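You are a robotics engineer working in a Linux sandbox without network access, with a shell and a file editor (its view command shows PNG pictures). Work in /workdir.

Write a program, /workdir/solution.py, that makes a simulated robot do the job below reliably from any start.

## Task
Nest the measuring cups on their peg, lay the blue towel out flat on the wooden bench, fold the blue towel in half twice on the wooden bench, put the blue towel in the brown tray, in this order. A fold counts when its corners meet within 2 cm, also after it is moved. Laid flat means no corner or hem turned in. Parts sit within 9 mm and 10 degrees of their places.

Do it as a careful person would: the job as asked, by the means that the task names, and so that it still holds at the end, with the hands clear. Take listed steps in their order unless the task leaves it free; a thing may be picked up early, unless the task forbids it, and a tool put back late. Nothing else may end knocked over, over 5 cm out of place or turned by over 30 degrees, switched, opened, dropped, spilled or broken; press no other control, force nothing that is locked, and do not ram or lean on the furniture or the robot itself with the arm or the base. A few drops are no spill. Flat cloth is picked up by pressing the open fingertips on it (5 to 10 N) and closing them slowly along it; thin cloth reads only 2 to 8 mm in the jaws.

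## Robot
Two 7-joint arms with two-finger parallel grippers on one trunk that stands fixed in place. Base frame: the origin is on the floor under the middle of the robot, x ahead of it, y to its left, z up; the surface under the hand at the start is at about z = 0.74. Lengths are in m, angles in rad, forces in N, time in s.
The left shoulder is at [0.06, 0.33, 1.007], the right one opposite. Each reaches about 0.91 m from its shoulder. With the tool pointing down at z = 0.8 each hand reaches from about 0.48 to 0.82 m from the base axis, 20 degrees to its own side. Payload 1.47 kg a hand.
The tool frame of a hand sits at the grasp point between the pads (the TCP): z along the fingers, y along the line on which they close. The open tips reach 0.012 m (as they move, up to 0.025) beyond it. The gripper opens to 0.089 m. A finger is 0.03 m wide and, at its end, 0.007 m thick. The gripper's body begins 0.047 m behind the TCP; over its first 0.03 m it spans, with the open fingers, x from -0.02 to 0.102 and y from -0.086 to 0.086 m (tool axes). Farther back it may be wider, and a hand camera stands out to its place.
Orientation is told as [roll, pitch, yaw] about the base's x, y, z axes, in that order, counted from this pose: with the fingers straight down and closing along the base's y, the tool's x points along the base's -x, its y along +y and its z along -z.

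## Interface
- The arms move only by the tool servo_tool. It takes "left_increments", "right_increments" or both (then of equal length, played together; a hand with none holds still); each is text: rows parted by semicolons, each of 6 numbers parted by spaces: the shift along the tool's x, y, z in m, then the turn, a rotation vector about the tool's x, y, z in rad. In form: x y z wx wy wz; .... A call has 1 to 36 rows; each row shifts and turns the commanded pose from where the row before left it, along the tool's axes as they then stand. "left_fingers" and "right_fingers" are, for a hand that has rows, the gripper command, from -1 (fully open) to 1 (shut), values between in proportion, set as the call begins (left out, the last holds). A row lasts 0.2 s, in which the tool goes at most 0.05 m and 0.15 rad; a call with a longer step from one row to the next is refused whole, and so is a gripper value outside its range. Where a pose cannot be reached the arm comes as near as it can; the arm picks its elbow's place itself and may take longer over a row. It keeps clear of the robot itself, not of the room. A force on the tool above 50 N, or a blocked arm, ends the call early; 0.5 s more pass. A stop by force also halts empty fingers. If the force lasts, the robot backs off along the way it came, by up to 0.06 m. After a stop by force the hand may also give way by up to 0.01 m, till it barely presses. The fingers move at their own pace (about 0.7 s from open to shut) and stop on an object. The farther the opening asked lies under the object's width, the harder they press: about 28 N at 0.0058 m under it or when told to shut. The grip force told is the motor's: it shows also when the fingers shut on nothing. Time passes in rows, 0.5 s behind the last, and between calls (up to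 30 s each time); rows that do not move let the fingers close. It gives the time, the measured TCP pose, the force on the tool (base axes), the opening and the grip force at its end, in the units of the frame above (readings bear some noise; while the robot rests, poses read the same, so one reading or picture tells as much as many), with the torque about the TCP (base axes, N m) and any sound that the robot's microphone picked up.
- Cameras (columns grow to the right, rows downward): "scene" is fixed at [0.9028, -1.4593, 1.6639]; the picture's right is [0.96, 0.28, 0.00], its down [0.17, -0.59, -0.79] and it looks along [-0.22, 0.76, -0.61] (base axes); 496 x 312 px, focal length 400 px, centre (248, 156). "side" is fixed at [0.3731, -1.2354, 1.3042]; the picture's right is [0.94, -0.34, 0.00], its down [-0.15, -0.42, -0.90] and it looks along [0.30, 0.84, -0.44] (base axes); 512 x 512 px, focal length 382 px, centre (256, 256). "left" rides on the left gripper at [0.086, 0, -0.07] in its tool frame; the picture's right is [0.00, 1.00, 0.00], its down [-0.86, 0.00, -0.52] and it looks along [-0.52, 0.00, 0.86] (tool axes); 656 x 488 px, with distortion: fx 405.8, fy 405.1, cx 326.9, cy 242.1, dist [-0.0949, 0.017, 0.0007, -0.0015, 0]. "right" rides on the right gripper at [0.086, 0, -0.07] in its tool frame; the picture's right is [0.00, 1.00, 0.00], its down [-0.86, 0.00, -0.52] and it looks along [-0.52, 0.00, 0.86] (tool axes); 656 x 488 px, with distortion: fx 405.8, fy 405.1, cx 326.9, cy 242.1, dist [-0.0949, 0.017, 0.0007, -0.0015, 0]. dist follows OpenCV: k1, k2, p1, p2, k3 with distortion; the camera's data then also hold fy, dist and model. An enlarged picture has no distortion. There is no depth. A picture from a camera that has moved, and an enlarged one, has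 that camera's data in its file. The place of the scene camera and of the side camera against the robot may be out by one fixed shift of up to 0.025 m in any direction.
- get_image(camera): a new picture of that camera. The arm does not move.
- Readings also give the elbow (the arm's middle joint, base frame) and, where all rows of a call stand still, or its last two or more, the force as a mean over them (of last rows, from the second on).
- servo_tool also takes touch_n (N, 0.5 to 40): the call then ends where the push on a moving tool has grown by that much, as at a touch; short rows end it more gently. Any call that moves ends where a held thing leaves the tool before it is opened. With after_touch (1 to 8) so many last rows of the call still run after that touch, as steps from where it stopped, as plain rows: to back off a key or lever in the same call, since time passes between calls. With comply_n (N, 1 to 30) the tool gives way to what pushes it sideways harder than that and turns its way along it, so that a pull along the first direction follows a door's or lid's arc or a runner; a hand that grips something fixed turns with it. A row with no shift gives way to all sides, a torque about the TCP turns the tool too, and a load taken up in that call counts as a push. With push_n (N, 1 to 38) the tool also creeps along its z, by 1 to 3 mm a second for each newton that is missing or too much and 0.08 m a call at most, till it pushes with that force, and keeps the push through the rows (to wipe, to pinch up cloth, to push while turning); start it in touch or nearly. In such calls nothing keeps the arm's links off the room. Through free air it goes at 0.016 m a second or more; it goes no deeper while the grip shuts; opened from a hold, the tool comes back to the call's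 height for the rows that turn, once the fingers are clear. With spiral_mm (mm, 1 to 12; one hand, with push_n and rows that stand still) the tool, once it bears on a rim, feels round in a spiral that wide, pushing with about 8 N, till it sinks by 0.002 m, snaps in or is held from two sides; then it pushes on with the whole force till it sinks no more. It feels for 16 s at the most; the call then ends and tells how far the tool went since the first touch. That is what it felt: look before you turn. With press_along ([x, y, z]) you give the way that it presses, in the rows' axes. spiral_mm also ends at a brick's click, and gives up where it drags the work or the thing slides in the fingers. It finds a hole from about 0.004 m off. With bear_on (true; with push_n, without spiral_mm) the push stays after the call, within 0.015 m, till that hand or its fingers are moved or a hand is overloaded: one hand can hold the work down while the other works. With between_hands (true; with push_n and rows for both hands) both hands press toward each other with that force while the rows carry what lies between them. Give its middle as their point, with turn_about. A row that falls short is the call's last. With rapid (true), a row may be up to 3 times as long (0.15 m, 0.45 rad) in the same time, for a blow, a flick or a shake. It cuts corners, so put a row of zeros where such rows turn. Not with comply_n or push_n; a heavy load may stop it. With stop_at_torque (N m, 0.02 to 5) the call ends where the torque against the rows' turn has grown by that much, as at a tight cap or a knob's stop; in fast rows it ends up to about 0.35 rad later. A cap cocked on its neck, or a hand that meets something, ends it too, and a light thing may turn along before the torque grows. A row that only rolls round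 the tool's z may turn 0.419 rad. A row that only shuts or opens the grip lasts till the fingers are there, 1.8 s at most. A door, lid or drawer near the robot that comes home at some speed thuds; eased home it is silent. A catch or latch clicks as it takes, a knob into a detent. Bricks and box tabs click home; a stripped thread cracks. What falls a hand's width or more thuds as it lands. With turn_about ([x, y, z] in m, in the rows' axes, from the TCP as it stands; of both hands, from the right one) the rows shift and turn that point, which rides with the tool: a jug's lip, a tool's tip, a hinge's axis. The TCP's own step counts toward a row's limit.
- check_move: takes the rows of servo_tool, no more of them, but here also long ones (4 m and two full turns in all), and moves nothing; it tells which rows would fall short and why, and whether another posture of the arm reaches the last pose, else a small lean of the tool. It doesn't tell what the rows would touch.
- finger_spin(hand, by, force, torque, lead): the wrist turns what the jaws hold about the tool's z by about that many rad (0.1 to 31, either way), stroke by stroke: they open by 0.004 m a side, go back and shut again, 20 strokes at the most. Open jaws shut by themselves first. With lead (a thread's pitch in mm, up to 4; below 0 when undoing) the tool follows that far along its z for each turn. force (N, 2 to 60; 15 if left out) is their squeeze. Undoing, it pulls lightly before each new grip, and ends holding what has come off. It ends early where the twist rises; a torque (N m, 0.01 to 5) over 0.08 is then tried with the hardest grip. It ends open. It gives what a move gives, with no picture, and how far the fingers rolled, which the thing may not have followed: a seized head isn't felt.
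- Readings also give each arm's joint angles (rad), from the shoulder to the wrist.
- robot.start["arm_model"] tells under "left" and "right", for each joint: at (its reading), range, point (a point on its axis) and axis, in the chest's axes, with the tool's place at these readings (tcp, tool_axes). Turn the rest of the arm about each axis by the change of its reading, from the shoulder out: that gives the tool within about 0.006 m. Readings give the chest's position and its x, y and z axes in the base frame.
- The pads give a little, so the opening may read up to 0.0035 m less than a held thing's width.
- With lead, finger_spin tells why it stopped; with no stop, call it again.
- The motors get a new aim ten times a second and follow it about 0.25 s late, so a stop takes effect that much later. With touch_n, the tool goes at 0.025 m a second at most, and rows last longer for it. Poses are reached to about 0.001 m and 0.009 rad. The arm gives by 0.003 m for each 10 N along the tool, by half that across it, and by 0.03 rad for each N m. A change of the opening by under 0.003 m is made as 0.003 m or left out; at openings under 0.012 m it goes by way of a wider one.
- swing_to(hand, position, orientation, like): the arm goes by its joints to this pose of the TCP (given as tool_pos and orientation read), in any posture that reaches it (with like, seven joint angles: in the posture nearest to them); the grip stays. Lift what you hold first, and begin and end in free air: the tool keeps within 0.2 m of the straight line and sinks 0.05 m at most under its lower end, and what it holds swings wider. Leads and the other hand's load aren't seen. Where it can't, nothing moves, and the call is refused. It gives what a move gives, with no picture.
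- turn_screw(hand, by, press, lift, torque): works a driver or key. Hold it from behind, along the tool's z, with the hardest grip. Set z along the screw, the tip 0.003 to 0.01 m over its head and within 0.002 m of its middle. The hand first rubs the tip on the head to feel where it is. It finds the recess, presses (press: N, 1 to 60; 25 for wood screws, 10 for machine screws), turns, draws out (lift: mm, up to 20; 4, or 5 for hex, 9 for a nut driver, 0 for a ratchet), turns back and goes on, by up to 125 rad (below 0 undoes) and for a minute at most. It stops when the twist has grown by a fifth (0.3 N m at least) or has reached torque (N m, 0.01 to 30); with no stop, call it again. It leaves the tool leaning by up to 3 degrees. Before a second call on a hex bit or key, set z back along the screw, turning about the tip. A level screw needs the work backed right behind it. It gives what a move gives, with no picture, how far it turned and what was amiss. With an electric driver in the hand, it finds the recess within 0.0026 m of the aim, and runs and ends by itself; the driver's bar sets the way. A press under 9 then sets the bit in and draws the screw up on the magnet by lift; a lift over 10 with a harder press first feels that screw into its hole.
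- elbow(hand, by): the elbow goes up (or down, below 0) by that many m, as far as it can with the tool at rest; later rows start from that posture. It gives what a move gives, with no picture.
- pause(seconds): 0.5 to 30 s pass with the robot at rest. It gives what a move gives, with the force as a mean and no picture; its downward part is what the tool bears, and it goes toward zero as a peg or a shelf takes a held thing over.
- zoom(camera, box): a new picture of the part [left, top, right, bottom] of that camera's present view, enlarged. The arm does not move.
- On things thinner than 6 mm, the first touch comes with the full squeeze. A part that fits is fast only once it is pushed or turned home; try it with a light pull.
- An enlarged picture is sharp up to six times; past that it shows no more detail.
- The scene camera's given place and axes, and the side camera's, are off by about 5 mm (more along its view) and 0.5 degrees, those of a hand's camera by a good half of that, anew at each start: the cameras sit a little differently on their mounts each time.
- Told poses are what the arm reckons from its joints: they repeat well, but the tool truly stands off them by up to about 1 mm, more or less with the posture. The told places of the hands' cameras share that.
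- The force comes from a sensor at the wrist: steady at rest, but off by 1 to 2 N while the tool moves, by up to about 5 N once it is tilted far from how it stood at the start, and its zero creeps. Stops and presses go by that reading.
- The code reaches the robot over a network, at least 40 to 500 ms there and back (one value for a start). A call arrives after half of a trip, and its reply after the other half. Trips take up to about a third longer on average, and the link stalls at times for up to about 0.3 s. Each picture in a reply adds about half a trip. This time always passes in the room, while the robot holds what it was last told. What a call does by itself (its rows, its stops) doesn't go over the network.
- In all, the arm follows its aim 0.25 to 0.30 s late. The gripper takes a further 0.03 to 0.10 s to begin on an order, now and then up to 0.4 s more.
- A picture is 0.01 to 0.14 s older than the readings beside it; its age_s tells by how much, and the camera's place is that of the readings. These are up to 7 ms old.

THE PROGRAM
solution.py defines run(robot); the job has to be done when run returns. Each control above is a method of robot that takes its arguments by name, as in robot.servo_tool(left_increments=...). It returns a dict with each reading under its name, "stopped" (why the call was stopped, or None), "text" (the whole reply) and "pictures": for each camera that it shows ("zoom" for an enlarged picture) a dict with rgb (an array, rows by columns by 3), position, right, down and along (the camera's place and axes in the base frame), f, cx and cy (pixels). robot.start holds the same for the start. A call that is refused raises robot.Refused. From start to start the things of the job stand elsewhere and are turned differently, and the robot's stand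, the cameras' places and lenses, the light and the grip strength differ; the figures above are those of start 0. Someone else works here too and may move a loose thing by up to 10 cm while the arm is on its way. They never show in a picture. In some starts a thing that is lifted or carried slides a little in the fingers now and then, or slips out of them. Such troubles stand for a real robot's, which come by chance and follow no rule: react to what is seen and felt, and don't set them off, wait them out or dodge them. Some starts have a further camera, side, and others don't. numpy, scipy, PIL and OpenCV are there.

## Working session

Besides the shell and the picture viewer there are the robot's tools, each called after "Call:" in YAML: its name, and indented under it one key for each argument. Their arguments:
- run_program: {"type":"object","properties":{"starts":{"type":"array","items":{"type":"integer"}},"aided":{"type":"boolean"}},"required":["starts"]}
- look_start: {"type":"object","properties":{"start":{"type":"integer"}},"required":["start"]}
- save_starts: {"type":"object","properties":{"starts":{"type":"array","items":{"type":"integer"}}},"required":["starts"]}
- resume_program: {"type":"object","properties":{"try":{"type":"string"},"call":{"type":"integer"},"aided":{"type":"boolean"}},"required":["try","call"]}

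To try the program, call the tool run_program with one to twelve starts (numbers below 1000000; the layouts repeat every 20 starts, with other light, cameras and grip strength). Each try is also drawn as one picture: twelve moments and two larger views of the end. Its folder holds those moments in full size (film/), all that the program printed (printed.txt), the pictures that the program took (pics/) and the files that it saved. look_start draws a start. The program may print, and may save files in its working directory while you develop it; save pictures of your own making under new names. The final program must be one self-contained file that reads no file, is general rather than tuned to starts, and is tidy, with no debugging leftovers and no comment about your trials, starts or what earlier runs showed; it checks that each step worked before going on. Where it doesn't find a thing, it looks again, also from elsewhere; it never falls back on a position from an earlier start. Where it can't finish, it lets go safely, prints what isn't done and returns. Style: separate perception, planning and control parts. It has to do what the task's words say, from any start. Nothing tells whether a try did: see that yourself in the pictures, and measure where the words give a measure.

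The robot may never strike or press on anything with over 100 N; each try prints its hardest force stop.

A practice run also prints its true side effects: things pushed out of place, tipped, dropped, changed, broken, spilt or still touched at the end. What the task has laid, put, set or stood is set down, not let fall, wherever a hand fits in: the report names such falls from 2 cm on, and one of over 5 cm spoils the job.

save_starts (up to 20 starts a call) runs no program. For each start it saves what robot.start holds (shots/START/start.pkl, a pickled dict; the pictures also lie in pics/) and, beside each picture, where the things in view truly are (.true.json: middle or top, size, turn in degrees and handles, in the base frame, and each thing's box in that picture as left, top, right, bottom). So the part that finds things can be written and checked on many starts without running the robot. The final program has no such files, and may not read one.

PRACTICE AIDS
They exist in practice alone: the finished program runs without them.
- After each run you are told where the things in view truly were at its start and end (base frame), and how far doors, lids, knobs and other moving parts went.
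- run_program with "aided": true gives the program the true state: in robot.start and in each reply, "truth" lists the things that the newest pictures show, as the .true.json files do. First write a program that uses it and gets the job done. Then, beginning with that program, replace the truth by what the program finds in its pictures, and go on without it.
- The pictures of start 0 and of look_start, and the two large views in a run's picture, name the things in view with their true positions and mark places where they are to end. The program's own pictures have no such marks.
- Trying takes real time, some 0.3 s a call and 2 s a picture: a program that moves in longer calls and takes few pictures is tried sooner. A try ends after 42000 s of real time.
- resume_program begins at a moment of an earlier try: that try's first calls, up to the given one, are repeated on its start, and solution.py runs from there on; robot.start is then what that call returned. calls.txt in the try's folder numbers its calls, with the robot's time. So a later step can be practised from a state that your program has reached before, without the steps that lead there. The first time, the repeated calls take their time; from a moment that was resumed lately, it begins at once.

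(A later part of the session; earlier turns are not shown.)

```bash
cd /workdir; cat src/44_plan_towel.py
```

```text
# ----------------------------------------------------------------------------
# Planning: the towel
# ----------------------------------------------------------------------------
PINCH = 0.046  # the jaws gather so much cloth
FLAP = 0.022  # and so much is left beyond them at an edge
INSET = 0.02  # the jaws' middle lies so far from the cloth's edge at their side
HANG = 0.52  # the height from which the towel hangs clear of the bench
STAND_FRONT = 0.16  # between the robot's stand and the bench is a gap, into which cloth can hang
LANE = 0.4  # the width that the towel and the hands need between the tray and the cups
SHUT_TIPS = np.array([0.0, 0.0, tip_reach(0.0)])


class Scene:
    """What stands around the towel, and the free lane between the tray and the cups."""

    def __init__(self, edge, tray, board, cups):
        self.edge, self.board, self.cups = edge, board, cups
        self.parts = [part for cup in cups for part in cup.parts()]
        self.beside = np.concatenate([board.border()] + [(part[::3, None] + circle(0.015, 0.0, count=4)).reshape(-1, 3)[:, :2]
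                                                         for part in self.parts])
        self.note_tray(tray)

    def note_tray(self, tray):
        """Keeps the tray's place, and lays out the lane and in it the bed on which the towel is to lie."""
        self.tray, self.obstacles = tray, np.r_[tray.border(), self.beside]
        right, left = tray.corners()[:, 1].max(), self.beside[:, 1].min()
        self.lane, self.lane_width = (left + right) / 2, left - right
        self.bed = self.place(Rectangle((self.edge + 0.04 + TOWEL_LENGTH / 2, self.lane + 0.04), 0.0,
                                        (TOWEL_LENGTH + 0.04, TOWEL_WIDTH)), np.linspace(-0.1, 0.1, 9))
        self.over_gap = self.in_lane(-np.clip(self.edge - STAND_FRONT - 0.026, 0.026, 0.048))

    def in_lane(self, distance):
        """The point of the bed's middle line that lies so far from the bench's edge."""
        return self.bed.at([(self.edge - self.bed.middle[0]) / self.bed.axes[0, 0] + distance, 0.0])

    def may_be_cloth(self, xy):
        return (xy[..., 0] > self.edge) & (self.board.gap(xy) > 0.004)

    def floor(self, xy):
        """The height over the bench of what bears the cloth at this point."""
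        return TRAY_FLOOR * (self.tray.gap(xy) < 0) + BOARD_THICK * (self.board.gap(xy) < 0)

    def room(self, points):
        """The least gap between these points and the tray's rim, the board and the cups."""
        rim = np.maximum(np.abs(self.tray.gap(points) + 0.003) - 0.006, points[:, 2] - BENCH_Z - TRAY_HEIGHT)
        board = np.maximum(self.board.gap(points), points[:, 2] - BENCH_Z - BOARD_THICK)
        return min(gaps.min() for gaps in [rim, board] + [cup_gap(cup, points) - 0.01 for cup in self.cups])

    def place(self, wish, angles):
        """The rectangle to the left or right of the wished one, at one of these headings, that has room around it."""
        def cost(place):
            room = place.gap(self.obstacles).min()
            return (8 * max(0.035 - room, 0) + 20 * max(0.012 - room, 0)
                    + 0.2 * (abs(place.middle[1] - wish.middle[1]) + abs(place.angle - wish.angle)))

        return min((Rectangle(wish.middle + [0.0, shift], angle, wish.size)
                    for shift, angle in product(np.arange(-0.15, 0.15, 0.005), angles)), key=cost)


def overhead(model, target, distance=0.58):
    """A viewpoint over a point of the bench from which the picture runs along the lane."""
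    across = np.array([0.0, -model.side])
    for lean in np.arange(0.0, 0.9, 0.1):
        axes = tool_axes(heading(-across), 0.37 * across + lean * direction(model.azimuth(target)))
        pose = viewpoint(axes, at_height(target, BENCH_Z), distance * (1 - 0.15 * lean))
        if model.strain(pose) < 0.95:
            break
    return pose


def sidelong(model, corner):
    """A viewpoint beside a corner of the flat towel, from which a tip that stands up leaves a gap."""
    inward, outward = np.array([0.0, -model.side]), direction(model.azimuth(corner))
    poses = [viewpoint(tool_axes(heading(inward), 0.2 * inward + lean * outward), at_height(corner, BENCH_Z), 0.32)
             for lean in (0.0, 0.1, -0.1, 0.2, -0.2)]
    return min(poses, key=lambda pose: max(model.strain(pose), 0.95))


def tips_pose(xy, height, camera, lean=(0.0, 0.0), opening=0.0):
    """The pose with the middle of the fingertips so high over a point of the bench and the camera to that side."""
    axes = tool_axes(heading(-np.asarray(camera)), lean)
    return Pose(at_height(xy, BENCH_Z + height) - tip_reach(opening) * axes[:, 2], axes)


def holding_pose(model, xy, height, camera, lean=np.zeros(2)):
    """The like pose of shut fingertips, which leans in or out from the wished lean as reach demands."""
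    outward = direction(model.azimuth(xy))
    near = np.linalg.norm(xy - 0.25 * lean - model.shoulder[:2]) < 0.32 and height < 0.26
    for more in np.linspace(0.0, -0.6, 13) if near else np.linspace(0.0, 1.0, 21):
        pose = tips_pose(xy, height, camera, lean + more * outward)
        if model.strain(pose, wrist=False) < 0.96:
            break
    return pose


class ClothHold:
    """A spot at which the cloth is gathered into a ridge that runs on along, toward the other hand.

    The cloth lies inward of the ridge. At a corner, depth is the length of the corner's other edge.
    """

    def __init__(self, spot, along, inward, depth=0.0):
        self.spot, self.along, self.inward, self.depth = spot, along, inward, depth

    def pads(self):
        """Points under both fingertips."""
        return self.spot + box((-0.008, 0.008), (-0.025, 0.025), (0,))[:, :2] @ [self.along, self.inward]


class Pinch:
    """A hand's grip on a hold, with its camera along the ridge (side 1) or against it (-1)."""

    def __init__(self, hand, hold, side, opening=PINCH, lean=np.zeros(2), height=0.0):
        self.hand, self.hold, self.side, self.opening, self.lean = hand, hold, side, opening, np.linalg.norm(lean)
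        self.pose = tips_pose(hold.spot, height + 0.015 * self.lean, side * hold.along, lean, opening)

    def carried(self, model, xy, height, along, lean=np.zeros(2)):
        """The hand's pose when it holds the cloth there, with the ridge at this heading."""
        return holding_pose(model, np.asarray(xy), height, self.side * direction(along), lean)

    def face(self):
        """1 if the cloth must trail away from the robot to lie with the same face up as it was pinched, else -1."""
        return SIDE[self.hand] * np.sign(self.hold.inward @ normal(self.hold.along))


def corner_hold(place, along, inward, depth):
    return ClothHold(place + (FLAP + PINCH / 2) * inward + INSET * along, along, inward, depth)


def edge_holds(run, sense, farthest):
    """Holds on a traced outline, each with its drawback: the longer and straighter the way to it, the better."""
    for distance in np.arange(farthest, 0.17, -0.03):
        end = np.argmax(np.linalg.norm(run[:-8] - run[0], axis=1) > distance)
        if end:
            bend = np.abs((run[:end + 8] - run[0]) @ normal(unit(run[end] - run[0]))).max()
            along = unit(run[end - 12] - run[end + 7])
            inward = -sense * normal(along)
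            yield 12 * max(bend - 0.008, 0.0) - distance, ClothHold(run[end] + (FLAP + PINCH / 2) * inward, along, inward)


def hold_pairs(towel):
    """The pairs of holds by which the towel may be spread, each with its drawback, the most promising first.

    Two corners of a hem lay it flat. A corner and a spot on one of its edges bring the other edge to light.
    """
    pairs = []
    for pair in (towel.quad.hems() if towel.is_spread else []) + list(hem_pairs(towel.corners)):
        gaps = [corner.gap for corner in pair]
        deeper = np.clip(1.2 * (max(gaps) - 0.006), 0.0, 0.022)
        pairs.append((8 * sum(gaps) - 1.0,
                      [corner_hold(corner.at(deeper, 0.0), corner.along, corner.inward, TOWEL_LENGTH) for corner in pair]))
    for corner in towel.corners:
        for run, sense in towel.traces(corner.place):
            on_hem = (run[20] - run[0]) @ (corner.along - corner.inward) > 0
            first = (corner_hold(corner.place, corner.along, corner.inward, TOWEL_LENGTH) if on_hem else
                     corner_hold(corner.place, corner.inward, corner.along, TOWEL_WIDTH))
            pairs += [(drawback + 0.35 * on_hem + 8 * corner.gap, [first, second])
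                      for drawback, second in edge_holds(run, sense, 0.3 if on_hem else 0.27)]
    for rank, (point, _) in enumerate(towel.tips[:5]):
        for run, sense in towel.traces(point):
            along = unit(run[25] - run[0])
            first = ClothHold(point + 0.025 * along + 0.035 * sense * normal(along), along, sense * normal(along))
            pairs += [(drawback + 0.8 + 0.05 * rank, [first, second]) for drawback, second in edge_holds(run, sense, 0.3)]
    off_cloth = [sum(1 - towel.covers(hold.pads()).mean() for hold in pair) for _, pair in pairs]
    return sorted(((drawback + 1.5 * off, pair) for (drawback, pair), off in zip(pairs, off_cloth)), key=lambda entry: entry[0])


def pinches(model, hand, scene, hold):
    """The ways in which a hand can take a hold, the easiest first."""
    outward, options = hold.along * np.sign(hold.along @ direction(model.azimuth(hold.spot))), []
    for side in (1, -1):
        for lean in (0.0, 0.07, 0.15, -0.15, 0.3, -0.3):
            pinch = Pinch(hand, hold, side, PINCH, lean * outward, scene.floor(hold.spot))
            strain = model.strain(pinch.pose)
            if strain < 0.99:
                tips = pinch.pose.apply([[0, 0.03, 0], [0, -0.03, 0]])
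                points = pinch.pose.moved(0.004 * UP).apply(hand_points(PINCH))
                if scene.room(points) > 0.002 and tips[:, 0].min() > scene.edge - 0.005:
                    options.append((max(strain, 0.6) + 2 * abs(lean), pinch))
                break
    return [pinch for _, pinch in sorted(options, key=lambda option: option[0])]


def station(models, pair, xy, height, span, across, lean=np.zeros(2)):
    """Poses for two hands that hold an edge straight across a point, the left hand at that heading from it."""
    return {pinch.hand: pinch.carried(models[pinch.hand], xy + SIDE[pinch.hand] * span / 2 * direction(across), height,
                                      heading(-SIDE[pinch.hand] * direction(across)), lean) for pinch in pair}


def trails_away(pair):
    """1 if the cloth is to trail from the hands away from the robot, -1 if toward it."""
    return 1 if is_hem(pair) or sum(pinch.face() * (1 + pinch.hold.depth) for pinch in pair) > 0 else -1


def is_hem(pair):
    return all(pinch.hold.depth for pinch in pair)


def plan_bed(scene, pair, span):
    """Where the cloth is laid; if one corner is held, so that both hands reach the edge which comes to light."""
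    if is_hem(pair):
        return Rectangle(scene.bed.middle, scene.bed.angle, (TOWEL_LENGTH, TOWEL_WIDTH))
    angle = float(np.clip(3 * scene.lane - 0.05, -0.45, -0.15)) * (pair[1].hold.depth > 0)
    depth = min(max([TOWEL_WIDTH] + [pinch.hold.depth for pinch in pair]), 0.38)
    return scene.place(Rectangle((0.335 + 0.45 * depth, scene.lane), angle, (depth, span + 0.1)), [angle])


def plan_hoist(models, scene, pair):
    """Poses by which two pinches are lifted and brought across the lane with no twist in the edge; None if too tight."""
    left, right = (pinch.hold.spot for pinch in pair)
    middle, span, across = (left + right) / 2, np.linalg.norm(left - right), heading(left - right)
    goal = np.array([0.55 if trails_away(pair) > 0 else 0.38, scene.bed.middle[1]])
    swing = wrap(heading(scene.bed.axes[1]) - across)
    stations, wrists = [{pinch.hand: pinch.pose for pinch in pair}], []
    for share, rise in ((0.0, 0.22), (0.3, 0.45), (0.65, 0.75), (1.0, 1.0)):
        line = direction(across + share * swing) * (span - share * max(span - 0.26, 0.0))
        stations.append({})
        for pinch in pair:
            side, along = SIDE[pinch.hand], heading(pinch.hold.along)
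            along += share * (swing + wrap(heading(side * (right - left)) - along))
            stations[-1][pinch.hand] = pinch.carried(models[pinch.hand], middle + share * (goal - middle) + side * line / 2,
                                                     rise * HANG, along)
    for poses in stations:
        if clearance(models, poses) < 0.012 or max(models[hand].strain(poses[hand]) for hand in HANDS) > 1.0:
            return None
        wrists.append([models[hand].posture(poses[hand])[6] for hand in HANDS])
    return stations[1:] if np.abs(np.diff(wrists, axis=0)).max() < np.pi else None


def plan_pair(models, scene, holds):
    """Pinches for the left and the right hand on two holds and the poses by which they lift them; or None."""
    for left, right in sorted((holds, holds[::-1]), key=lambda pair: pair[1].spot[1] - pair[0].spot[1]):
        if left.spot[1] > right.spot[1] - 0.08:
            for pair in product(pinches(models["left"], "left", scene, left), pinches(models["right"], "right", scene, right)):
                lift = plan_hoist(models, scene, pair)
                if lift:
                    return pair, lift
    return None


def plan_spread(models, scene, towel, missed, wish):
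    """The best plan for a pair of holds, or None. Pinches that lean or lie where others have missed are less sure.

    The wish is for the "near" hem, for the "far" one, which turns the towel over, or for an "edge", which turns it round.
    """
    best, least = None, np.inf
    for drawback, holds in hold_pairs(towel)[:30]:
        drawback += 1.5 * (wish == "edge" and all(hold.depth for hold in holds))
        drawback += 0.5 * sum(np.linalg.norm(hold.spot - spot) < 0.025 for hold in holds for spot in missed)
        plan = drawback < least and plan_pair(models, scene, holds)
        if plan:
            far = sum(pinch.face() for pinch in plan[0]) < 0
            cost = drawback + sum(pinch.lean for pinch in plan[0]) + 0.5 * (is_hem(plan[0]) and far != (wish == "far"))
            if cost < least:
                best, least = plan, cost
    if best: best[0][0].cost = least  # DBG
    return best


def plan_single(models, scene, towel, missed):
    """A list with one pinch for either hand, at a tip of the towel or else at its middle; empty if there is none."""
    holds = [ClothHold(point + (FLAP + PINCH / 2) * way, normal(way), way) for point, way in towel.tips]
    holds += [ClothHold(towel.middle, normal(way), way) for way in np.eye(2)]
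    holds.sort(key=lambda hold: sum(np.linalg.norm(hold.spot - spot) < 0.025 for spot in missed))
    return next(([pinch] for hold in holds for hand in (HANDS if hold.spot[1] > -0.05 else HANDS[::-1])
                 for pinch in pinches(models[hand], hand, scene, hold)), [])


def plan_laying(models, pair, span, bed, start, end, lean=np.zeros(2)):
    """Poses by which hanging cloth is laid down in a bed; it first touches at a flat slant."""
    drop, across = bed.size[0] - FLAP - PINCH / 2, heading(bed.axes[1])
    for start in np.linspace(start, bed.middle, 12):
        stations = [station(models, pair, start + along * (end - start), height, span, across, along ** 3 * lean)
                    for along, height in ((0.0, HANG - 0.03), (0.06, drop), (0.3, 0.8 * drop), (0.7, 0.35 * drop), (1.0, 0.03))]
        if all(models[hand].strain(poses[hand], wrist=False) < 1.0 for poses in stations[:3] for hand in HANDS):
            break
    return stations


def plan_smoothing(models, scene, quad, far):
    """For each hand, the pose in which it presses its corner of the far or the near hem, and how it draws it from there.

    The far hem is drawn till the whole towel is on the bench; the near one is only set square.
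    """
    way = unit(quad.middles[3] - quad.middles[1])
    hem, outward = (quad.middles[3], way) if far else (quad.middles[1], -way)
    pull = scene.edge + 0.04 + TOWEL_LENGTH - hem[0] if far else 0.005
    ends, moves = [0, 3] if far else [1, 2], {}
    narrow = quad.sides[1 + 2 * far] - 1.2 * np.maximum(quad.gaps[ends] - 0.018, 0.0).sum() < 0.315
    for hand, k in zip(HANDS, ends):
        aside = SIDE[hand] * normal(way)
        spot = quad.corners[k] - (0.01 + max(quad.gaps[k] - 0.018, 0.0)) * (outward + 1.2 * aside)
        shift = hem + pull * outward + min(TOWEL_WIDTH, quad.sides[1 + 2 * far] + 0.04) / 2 * aside - quad.corners[k]
        end = holding_pose(models[hand], spot + shift, 0.0, way if narrow else -aside)
        moves[hand] = (end.moved(at_height(-shift, 0.0)), at_height(outward + 0.6 * aside, 0.0), at_height(shift, 0.0))
    return moves


def plan_trail(scene):
    """Points and heights along which one hand draws the hanging towel out in the lane."""
    return [(np.array([x, scene.lane]), height) for x, height in ((0.3, 0.56), (0.33, 0.5), (0.48, 0.36), (0.72, 0.05))]


def plan_doubling(models, scene, pair, span, drop, end):
    """Three lists of poses for cloth that is pinched along its middle.

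    The first lifts it, the second brings it over the gap so gently that it does not swing, and the third
    lets it down and draws it over the bench's edge, which wipes its ends flat.
    """
    def stations(*steps):
        return [station(models, pair, point, height, span, np.pi / 2 + twist, -lean * scene.bed.axes[0])
                for point, height, twist, lean in steps]

    middle, top = (pair[0].hold.spot + pair[1].hold.spot) / 2, drop + 0.04
    twist, phases = wrap(heading(pair[1].hold.along) - np.pi / 2), np.linspace(0.0, 2 * np.pi, 29)[1:]
    return (stations((middle, 0.09, twist, 0.0), (middle, top, twist, 0.0)),
            stations(*((middle + share * (scene.over_gap - middle), top, (1 - share) * twist, 0.45 * share)
                       for share in (phases - np.sin(phases)) / (2 * np.pi))),
            stations((scene.over_gap, 0.05, 0.0, 0.45), (scene.in_lane(0.05), 0.04, 0.0, 0.4),
                     (scene.in_lane(end - 0.03), 0.03, scene.bed.angle, 0.35), (scene.in_lane(end), 0.014, scene.bed.angle, 0.35)))


def plan_drag(spot, way, tray):
    """Points, heights and headings by which the folded towel is turned and drawn, fold first, over the rim into the tray."""
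    into, pivot = -tray.axes[1], spot - 0.12 * way
    path = [(pivot + 0.12 * direction(angle), 0.035, angle)
            for angle in heading(way) + np.linspace(0.0, wrap(heading(into) - heading(way)), 7)[1:]]
    start, end = path[-1][0], tray.middle + (TOWEL_WIDTH / 4 - 0.02) * into
    lead, t = np.linalg.norm(end - start) / 3 * into, np.linspace(0, 1, 11)[1:, None]
    points = np.hstack([(1 - t) ** 3, 3 * t * (1 - t) ** 2, 3 * t * t * (1 - t), t ** 3]) @ [start, start + 0.3 * lead, end - 1.6 * lead, end]
    path += [(point, 0.0, heading(into)) for point in points]
    past_rim = [tray.size[1] / 2 - tray.local(point)[1] for point, _, _ in path]
    heights = np.interp(past_rim, (-0.14, -0.06, 0.03, 0.12, past_rim[-1]), (0.035, 0.085, 0.085, 0.045, 0.024))
    return [(point, height, angle) for (point, _, angle), height in zip(path, heights)]


def plan_shove(model, tray, by):
    """Poses of the open fingertips before the tray's right wall and after they have pushed it so far to the left."""
    way = np.sign(by) * tray.axes[1]
    touch = tray.at([0.0, 0.003 - tray.size[1] / 2]) - 0.018 * way
    ways = [[tips_pose(xy, 0.017, side * way, opening=FULL_OPENING) for xy in (touch - 0.02 * way, touch + [0.0, by])]
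            for side in (1, -1)]
    return min(ways, key=lambda poses: max(model.strain(pose) for pose in poses))
```

```bash
cd /workdir; cat src/70_toweljob.py
```

```text
# ----------------------------------------------------------------------------
# Control: handling cloth
# ----------------------------------------------------------------------------
TWO_LAYERS = 0.0034  # the jaws stand wider than this on a ridge of two layers


class ClothHands:
    """Looks at the towel, pinches it and carries it; held tells which hand has which pinch."""

    def __init__(self, arms, eyes, scene):
        self.arms, self.eyes, self.scene, self.models = arms, eyes, scene, arms.model
        self.held = {}

    def tips(self, hand):
        return self.arms.pose(hand).apply(SHUT_TIPS)

    def span(self):
        return float(np.linalg.norm(self.tips("left") - self.tips("right")))

    def view(self, target):
        """A view from over a point of the bench."""
        self.arms.lift(HANDS)
        self.arms.reach({"right": overhead(self.models["right"], target), "left": rest_pose("left")},
                        {hand: FULL_OPENING for hand in HANDS})
        view = self.eyes.look("right")
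        view.hide(self.scene.parts)
        return view

    def look(self, target):
        """A map of the towel about a point, from a second place too if a part is out of sight."""
        views = [self.view(target)]
        towel = TowelMap(views, self.scene)
        if towel.found and len(towel.hidden()) > 60:
            towel = TowelMap(views + [self.view((towel.hidden().mean(0) + towel.middle) / 2)], self.scene)
        record(self, towel)  # DBG
        return towel

    def inspect(self, quad, ends):
        """Close views from the side of a left and a right corner, each after the corner's number."""
        self.arms.reach({hand: sidelong(self.models[hand], quad.corners[k]) for hand, k in zip(HANDS, ends)})
        return [(k, self.eyes.look(hand)) for hand, k in zip(HANDS, ends)]

    def curls(self, quad):
        """For the near and then the far corners of the flat towel, how much of the tip is raised or turned in."""
        curls = [quad.shortfall(k, [view], ANY_CLOTH) for ends in ((1, 2), (0, 3)) for k, view in self.inspect(quad, ends)]
        tell_curls(self, quad, curls)  # DBG
        return curls

    def lane_is_covered(self):
        """Whether the fixed camera shows the towel lying well up the lane."""
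        view = self.eyes.overview(Rectangle(self.scene.in_lane(0.54), 0.0, (0.1, 0.2)))
        return cloth_share(view, Rectangle(self.scene.in_lane(0.24), 0.0, (0.08, 0.22))) > 0.5

    def has(self, hand):
        return hand in self.held and self.arms.opening(hand) > 0.0007

    def holds(self):
        return all(self.has(hand) for hand in self.held)

    def is_clean(self, hand, thinnest=0.0018, thickest=0.008):
        """Whether the jaws hold a plain ridge; a thinner or a bunched one may slip out."""
        return thinnest < self.arms.opening(hand) < thickest

    def hover(self, pinches):
        """Brings the open fingertips low over the cloth; False if the hands do not get there."""
        goals = {hand: rest_pose(hand) for hand in ("right", "left")}
        goals.update({pinch.hand: pinch.pose.moved(0.11 * UP) for pinch in pinches})
        return self.arms.reach(goals, {pinch.hand: pinch.opening for pinch in pinches})

    def set_on(self, pinches, push):
        """Presses the open fingertips on the cloth."""
        self.arms.follow({pinch.hand: [pinch.pose.moved(0.04 * UP)] for pinch in pinches}, speed=0.12,
                         openings={pinch.hand: pinch.opening for pinch in pinches})
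        self.arms.follow({pinch.hand: [pinch.pose.moved(0.007 * UP)] for pinch in pinches}, speed=0.06)
        self.bear({pinch.hand: pinch.opening for pinch in pinches}, push)
        self.held.update({pinch.hand: pinch for pinch in pinches})

    def bear(self, openings, push):
        """Lets hands that stand just over the cloth sink till each bears on it."""
        for _ in range(4):
            self.arms.grip(openings, rows=4, push_n=push)
            if min(self.arms.force(hand)[2] for hand in openings) > 0.65 * push:
                break

    def gather(self, pinches):
        """Presses the open fingertips on the cloth and shuts them slowly along it."""
        self.set_on(pinches, 8)
        for opening in (0.037, 0.028, 0.019, 0.012):
            self.arms.grip({pinch.hand: opening for pinch in pinches}, push_n=8)
        self.arms.grip({pinch.hand: 0.0 for pinch in pinches}, rows=3, push_n=3)

    def pinch(self, pinches):
        """Pinches the cloth with one hand or two; True if every hand has some."""
        if not self.hover(pinches):
            log('  not reached')  # DBG
            return False
        self.gather(pinches)
        self.arms.shift({pinch.hand: 0.012 * UP for pinch in pinches}, speed=0.1)
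        log('  PINCH', {pinch.hand: self.arms.opening(pinch.hand) for pinch in pinches}, [self.arms.state[pinch.hand + '_gripper_force'] for pinch in pinches])  # DBG
        return self.holds()

    def lower(self, height, shift=(0.0, 0.0), **options):
        """Brings the hands that hold down to this height over the bench."""
        return self.arms.shift({hand: at_height(shift, min(BENCH_Z + height - self.tips(hand)[2], 0.0)) for hand in self.held}, **options)

    def let_go(self, opening=0.035):
        """Opens the hands that hold and lifts them; what they hold up is set down first."""
        if self.held:
            if max(self.tips(hand)[2] for hand in self.held) > BENCH_Z + 0.06:
                self.lower(0.11)
                self.lower(0.02, touch_n=4)
            self.arms.grip({hand: opening for hand in self.held})
            self.arms.lift(self.held)
        self.held = {}

    def set_down(self):
        """Lets go over the bench, so that nothing can slide into the gap."""
        short = max([self.scene.edge - self.tips(hand)[0] for hand in self.held], default=0.0)
        if short > 0:
            self.arms.shift({hand: np.array([short + 0.08, 0.0, 0.01]) for hand in self.held}, speed=0.1)
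        self.let_go()

    def run_through(self, stations, **options):
        """Carries the cloth through these poses, on past a stop where it slips from a hand; True if they get there."""
        def distance(station):
            return max(self.arms.pose(hand).distance_to(pose) for hand, pose in station.items())

        for _ in range(3):
            self.arms.follow({hand: [station[hand] for station in stations] for hand in stations[0]}, **options)
            if "left the tool" not in (self.arms.state["stopped"] or ""):
                break
            stations = stations[stations.index(min(stations, key=distance)) + 1:] or stations[-1:]
        return distance(stations[-1]) < 0.04

    def stretch(self, longest):
        """Draws the towel taut between the hands; gives the span."""
        apart = unit(self.tips("left") - self.tips("right"))
        self.arms.shift({hand: SIDE[hand] * apart * (longest - self.span()) / 2 for hand in HANDS}, speed=0.025, touch_n=3)
        log('  SPAN', round(self.span(), 3), 'of', round(longest, 3), self.arms.force('left'), self.arms.force('right'))  # DBG
        self.arms.robot.towel()  # DBG
        return self.span()


# ----------------------------------------------------------------------------
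# Control: laying the towel flat
# ----------------------------------------------------------------------------
class Spreading:
    """Lifts the towel by two spots of an edge and lays it down the lane; each go shows more, the last a whole hem."""

    def __init__(self, hands, folded):
        self.hands, self.arms, self.scene, self.models = hands, hands.arms, hands.scene, hands.models
        self.missed = []  # the spots at which pinches have got nothing since the towel was last laid
        self.hems = []  # the hems that are still to be smoothed: True for the far one
        self.retries = 0  # how often it has been taken up again though it lay spread
        self.shares = [1.0, 1.0] if folded else []  # how much of it has shown before each go

    def is_done(self, towel):
        """Whether the towel lies flat and free; the measures are eased a little after several retries."""
        slack = max(0.002 * (self.retries - 3), 0.0)
        return (not self.hems and towel.is_spread and towel.quad.is_flat(min(slack, 0.01)) and self.scene.tray.gap(towel.outline).min() > 0
                and max(self.hands.curls(towel.quad)) < 0.015 + slack)

    def step(self, towel):
        """One go at the towel."""
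        if self.hems and (towel.quad.has_far_hem() if self.hems[0] else towel.quad.is_flat(0.01)):
            return self.smooth(towel.quad, self.hems.pop(0))
        self.hems, self.shares = [], self.shares + [towel.share]
        wish = ("far", "edge")[self.retries % 2] if towel.is_spread else "near"
        t = time.time()  # DBG
        plan = len(self.missed) < 6 and plan_spread(self.models, self.scene, towel, self.missed, wish)
        tell_plan(self, towel, plan, time.time() - t)  # DBG
        pair, lift = plan or (plan_single(self.models, self.scene, towel, self.missed), None)
        if pair and self.take(pair):
            self.retries += towel.is_spread
            thickness = [self.arms.opening(pinch.hand) for pinch in pair]
            if not lift or self.is_stuck() and np.ptp(thickness) > 0.001:
                self.trail(pair[np.argmin(thickness)])
            else:
                self.spread(pair, lift, towel.share > 0.62)
        self.hands.set_down()

    def is_stuck(self):
        """Whether it has stayed doubled up through two goes; then the thicker of two pinches would keep it so."""
        return len(self.shares) > 2 and self.shares[-1] < min(1.15 * self.shares[-3], 0.56)

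    def take(self, pinches):
        """Pinches the cloth and notes where that fails."""
        taken = self.hands.pinch(pinches)
        self.missed = [] if taken else self.missed + [pinch.hold.spot for pinch in pinches if not self.hands.has(pinch.hand)]
        return taken

    def trail(self, pinch):
        """Hangs the towel from one hand and draws it out in the lane."""
        hand, other = pinch.hand, OTHER[pinch.hand]
        log('ACTION trail', hand)  # DBG
        if self.hands.held.pop(other, None):
            self.arms.grip({other: PINCH})
            self.arms.lift([other], 1.0)
            self.arms.travel({other: rest_pose(other)})
        way = [{hand: holding_pose(self.models[hand], *point, (0.0, -SIDE[hand]))} for point in plan_trail(self.scene)]
        self.arms.shift({hand: 0.2 * UP})
        self.arms.travel(way[0])
        self.arms.pause(1.0)
        self.hands.run_through(way[1:], speed=0.2)
        self.shares = []

    def spread(self, pair, lift, was_open):
        """Hangs the towel from two pinches and lays it down.

        A hem is let go beyond the bench's edge, which later wipes it flat, if enough cloth lies on the bench to bear it.
        """
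        hands, inset = self.hands, FLAP + PINCH / 2
        if not hands.run_through(lift):
            return
        span = hands.stretch(TOWEL_WIDTH - 2 * INSET * is_hem(pair)) - 0.002 if hands.holds() else hands.span()
        span = min(span, self.scene.lane_width - 0.07)
        bed = plan_bed(self.scene, pair, span)
        body, depth = trails_away(pair) * bed.axes[0], bed.size[0]
        if is_hem(pair) and hands.holds():
            way = plan_laying(self.models, pair, span, bed, bed.middle + 0.21 * body, self.scene.over_gap, -0.5 * body)
            if hands.run_through(way, speed=0.2) and (was_open and hands.holds() or hands.lane_is_covered()):
                tell_cover(hands, was_open)  # DBG
                self.hems = [True, False]
                hands.let_go()
        elif hands.run_through(plan_laying(self.models, pair, span, bed, bed.middle + (depth / 2 + 0.03) * body,
                                           bed.middle - (depth / 2 - inset) * body), speed=0.2):
            hands.lower(0.004, (FLAP + 0.006) * body, speed=0.06)
            self.arms.grip({hand: 0.0 for hand in HANDS}, rows=2, push_n=6)
            self.arms.shift({hand: at_height(-(FLAP + 0.012) * body, 0.0) for hand in HANDS}, speed=0.06, push_n=6)

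    def smooth(self, quad, far):
        """Strokes both corners of a hem flat and draws them into place under the fingertips."""
        arms, shut = self.arms, {hand: 0.0 for hand in HANDS}
        moves = plan_smoothing(self.models, self.scene, quad, far)
        log('ACTION smooth', 'far' if far else 'near', [np.round(m[2][:2] * 1000) for m in moves.values()])  # DBG
        if arms.reach({hand: pose.moved(0.09 * UP - 0.035 * out) for hand, (pose, out, _) in moves.items()}, shut):
            arms.follow({hand: [pose.moved(0.03 * UP - 0.035 * out), pose.moved(0.007 * UP - 0.035 * out), pose.moved(0.007 * UP)]
                         for hand, (pose, out, _) in moves.items()}, speed=0.1)
            self.hands.bear(shut, 5)
            arms.shift({hand: shift for hand, (_, _, shift) in moves.items()}, speed=0.05, push_n=5)
        self.arms.lift(HANDS)


# ----------------------------------------------------------------------------
# Control: folding the towel and putting it away
# ----------------------------------------------------------------------------
class Folding:
    """Folds the towel by lifting it along its middle and laying it down doubled; then draws it into the tray."""

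    def __init__(self, hands):
        self.hands, self.arms, self.scene, self.models = hands, hands.arms, hands.scene, hands.models
        self.stacked = 2  # the corner at which the second fold has brought the towel's four corners together

    @staticmethod
    def pair(ends, insets, sides, openings):
        """Pinches at both ends of a line, the left hand's first."""
        line = unit(ends[1] - ends[0])
        return [Pinch(hand, ClothHold(end + SIDE[hand] * inset * line, SIDE[hand] * line, normal(line)), side, opening)
                for hand, end, inset, side, opening in zip(HANDS, ends, insets, sides, openings)]

    def first(self, quad):
        """Folds the flat towel; like the next steps, it gives the place where the towel should then lie."""
        log('ACTION fold1')  # DBG
        pair = self.pair(quad.middles[[0, 2]], (INSET, INSET), (1, 1), (PINCH, PINCH))
        if self.hands.pinch(pair) and all(self.hands.is_clean(hand) for hand in HANDS):
            self.lay(pair, TOWEL_LENGTH / 2, 0.055)
        self.hands.set_down()
        return self.scene.in_lane(0.055 + TOWEL_LENGTH / 4)

    def second(self, quad):
        """Lifts the first fold at its middle, which raises both layers into a ridge that the other hand clasps.

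        The side toward which the upper layer juts out comes on top, where it has the longer way round the fold.
        """
        hands, arms = self.hands, self.arms
        log('ACTION fold2')  # DBG
        left, right = (quad.underlap(k, view) for k, view in hands.inspect(quad, (1, 2)))
        top = 1 if left <= right else -1
        top = tell_top(hands, quad, left, right, top)  # DBG
        pair = self.pair(quad.middles[[3, 1]][::top] + [0.0, 0.0015 * top], (0.013, 0.03)[::top], (-top, top), (PINCH, 0.085)[::top])
        (closed, loose), self.stacked = pair[::top], 2 if top > 0 else 1
        if hands.hover(pair):
            arms.follow({pinch.hand: [pinch.pose.moved(0.05 * UP)] for pinch in pair}, speed=0.12)
            measure(hands, loose, 'before')  # DBG
            if any(self.gather(closed) for _ in range(3)):
                arms.shift({closed.hand: at_height(0.018 * closed.hold.along, 0.08)}, speed=0.1)
                pass  # DBG
                if any(self.clasp(loose, height) for height in (0.007, 0.012, 0.017)) and hands.holds():
                    shot(hands, 'both', [loose.hand])  # DBG
                    self.lay(pair, TOWEL_WIDTH / 2, 0.14)
        hands.set_down()
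        return self.scene.in_lane(0.14 + TOWEL_WIDTH / 4)

    def gather(self, pinch):
        """Pinches both layers, after spreading what the last pinch has gathered."""
        if pinch.hand in self.hands.held:
            self.arms.grip({pinch.hand: pinch.opening}, push_n=3)
        self.hands.gather([pinch])
        log('  CLOSED', self.arms.opening(pinch.hand))  # DBG
        return self.hands.is_clean(pinch.hand, TWO_LAYERS)

    def clasp(self, pinch, height):
        """Shuts the fingers on a standing ridge, with their tips so high over the bench."""
        self.arms.move(pinch.hand, tips_pose(pinch.hold.spot, height, pinch.side * pinch.hold.along), pinch.opening, speed=0.1)
        self.hands.held[pinch.hand] = pinch
        for opening, rows in ((0.05, 1), (0.02, 1), (0.0, 2)):
            self.arms.grip({pinch.hand: opening}, rows=rows)
        log('  CLASP', self.arms.opening(pinch.hand))  # DBG
        return self.hands.is_clean(pinch.hand, TWO_LAYERS, 0.0058)

    def lay(self, pair, length, tail):
        """Lifts the pinched towel and lays it down doubled, so long, with its ends so far from the bench's edge."""
        hands, way = self.hands, self.scene.bed.axes[0]
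        drop = length - PINCH / 2
        lift, carry, draw = plan_doubling(self.models, self.scene, pair, hands.span() - 0.003, drop, tail + drop)
        if hands.run_through(lift, speed=0.12) and hands.holds() and hands.run_through(carry):
            self.arms.pause(1.0)
            swing(hands)  # DBG
            peek(hands, 'hang')  # DBG
            if hands.holds() and hands.run_through(draw, speed=0.1):
                peek(hands, 'laid')  # DBG
                self.arms.grip({hand: 0.04 for hand in HANDS})
                self.arms.shift({hand: at_height(0.035 * way, 0.01) for hand in HANDS}, speed=0.08)
                hands.let_go(0.04)

    def put_away(self, quad):
        """Scoops up the middle of the last fold and draws the towel after it into the tray."""
        hands, arms, tray = self.hands, self.arms, self.scene.tray
        edge = unit(quad.corners[0] - quad.corners[3])
        way = -normal(edge)
        pinch = Pinch("right", ClothHold(quad.middles[3] - 0.0075 * way, edge, -way), 1, 0.045, -0.22 * way)
        log('ACTION carry', pinch.hold.spot, way)  # DBG
        if hands.hover([pinch]):
            hands.set_on([pinch], 5)
            for opening, rows in ((0.03, 1), (0.016, 1), (0.0, 3)):
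                shift = at_height(-np.cos(pinch.lean) * way * (arms.opening("right") - opening) / 2, 0.0)
                arms.follow({"right": [arms.aim["right"].moved(shift)] * rows}, openings={"right": opening}, push_n=5)
            arms.shift({"right": 0.02 * UP}, speed=0.1)
            log('  SCOOP', arms.opening('right'))  # DBG
            shot(hands, 'scooped', ['right'])  # DBG
            if hands.is_clean("right", TWO_LAYERS):
                hands.run_through([{"right": pinch.carried(self.models["right"], xy, height, angle + np.pi / 2, -0.3 * direction(angle))}
                                   for xy, height, angle in plan_drag(hands.tips("right")[:2], way, tray)], speed=0.08)
                peek(hands, 'dragged')  # DBG
                arms.grip({"right": 0.03})
                arms.shift({"right": at_height(-0.012 * tray.axes[1], 0.015)}, speed=0.08)
        hands.let_go(0.03)
        return tray.middle


class TowelJob:
    """Takes the towel through its steps and looks at each result; where one has gone wrong it begins anew."""

    ATTEMPTS, GOES = 6, 40
    TRAY_SEARCH = [(0.45, -0.45), (0.65, -0.35), (0.35, -0.25), (0.5, -0.65)]

    def __init__(self, hands):
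        self.hands, self.arms, self.scene = hands, hands.arms, hands.scene
        self.folding = Folding(hands)
        self.done = 0  # how many of the four steps stand
        self.shoved = 0.0  # how far the tray has been pushed to the left

    def run(self):
        for attempt in range(self.ATTEMPTS):
            self.clear_lane()
            log('ATTEMPT', attempt, 'lane %.3f width %.3f' % (self.scene.lane, self.scene.lane_width), self.scene.bed.middle, self.scene.bed.angle)  # DBG
            self.attempt(0.001 * attempt)
            if self.done in (0, 4):
                break
        if self.shoved:
            self.shove(-self.shoved)

    def attempt(self, slack):
        """Goes through the steps as far as they work; one that leaves the towel's shape as it was is tried again."""
        steps = [self.folding.first, self.folding.second, self.put_away]
        towel, failures = self.lay_flat(), 0
        self.done = int(towel is not None)
        top_hem = towel and towel.near_hem()
        while towel and self.done < 4 and failures < 3:
            FOLDED[0] = self.done  # DBG
            towel = self.find(steps[self.done - 1](towel.quad))
            if towel: check(self, towel, top_hem, self.stage(towel, top_hem, slack))  # DBG
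            stage = self.stage(towel, top_hem, slack) if towel else 0
            stage = forced(self, stage, slack)  # DBG
            if stage == self.done + 1:
                self.done += 1
            elif stage == self.done:
                failures += 1
            else:
                break

    def stage(self, towel, top_hem, slack):
        """How many steps the towel's shape shows to be done, with so much slack in the measures.

        The hems differ in colour, so the top layer's shows whether its corners meet those under it.
        """
        def meet(corners, within):
            return max(quad.shortfall(k, towel.views, top_hem) for k in corners) < within + slack

        quad, stacked = towel.quad, self.folding.stacked
        if quad.is_quarter(slack + 0.004, turned=True) and meet([stacked - 1], 0.018) and towel.tray_around() > 0.8:
            return 4
        if quad.is_quarter(slack) and meet([stacked], 0.017):
            return 3
        if quad.is_half(slack) and meet([1, 2], 0.015):
            return 2
        return int(quad.is_flat(slack))

    def lay_flat(self):
        """The map of the towel once it lies flat, or None."""
        spreading = Spreading(self.hands, folded=self.done > 0)
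        FOLDED[0] = 0  # DBG
        for _ in range(self.GOES):
            towel = self.find(self.scene.bed.middle)
            if towel and towel.is_spread: corner_errors(self.arms.robot, towel.quad)  # DBG
            if not towel or spreading.is_done(towel):
                return towel
            spreading.step(towel)
        return None

    def put_away(self, quad):
        return self.folding.put_away(quad) if self.find_tray() else quad.corners.mean(0)

    def find(self, target):
        """A map of the towel, which is sought about this point first; None if it is nowhere on the bench."""
        for place in [target, self.scene.bed.middle, self.scene.tray.middle, (0.7, self.scene.lane), (0.35, self.scene.lane)]:
            towel = self.hands.look(np.asarray(place))
            if towel.found:
                return towel
        return None

    def find_tray(self):
        tray = self.hands.eyes.seek("right", find_tray, [self.scene.tray.middle] + self.TRAY_SEARCH)
        if tray:
            log('TRAY', tray.middle, round(tray.angle, 3), tray_truth(self.arms.robot))  # DBG
            self.scene.note_tray(tray)
        return tray is not None

    def clear_lane(self):
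        """Pushes the tray aside for the while if the lane is too narrow."""
        for _ in range(2):
            if self.scene.lane_width < LANE - 0.012:
                before = self.scene.tray.middle[1]
                self.shove(self.scene.lane_width - LANE - 0.015)
                self.find_tray()
                self.shoved += self.scene.tray.middle[1] - before

    def shove(self, by):
        start, end = plan_shove(self.arms.model["right"], self.scene.tray, by)
        log('ACTION shove', by)  # DBG
        if self.arms.reach({"right": start.moved(0.1 * UP)}, {"right": FULL_OPENING}):
            self.arms.move("right", start.moved(0.035 * UP))
            if self.arms.move("right", start, touch_n=5):
                self.arms.move("right", end, touch_n=15)
                self.arms.move("right", self.arms.aim["right"].toward(start, 0.1))
        self.arms.lift(["right"])
```

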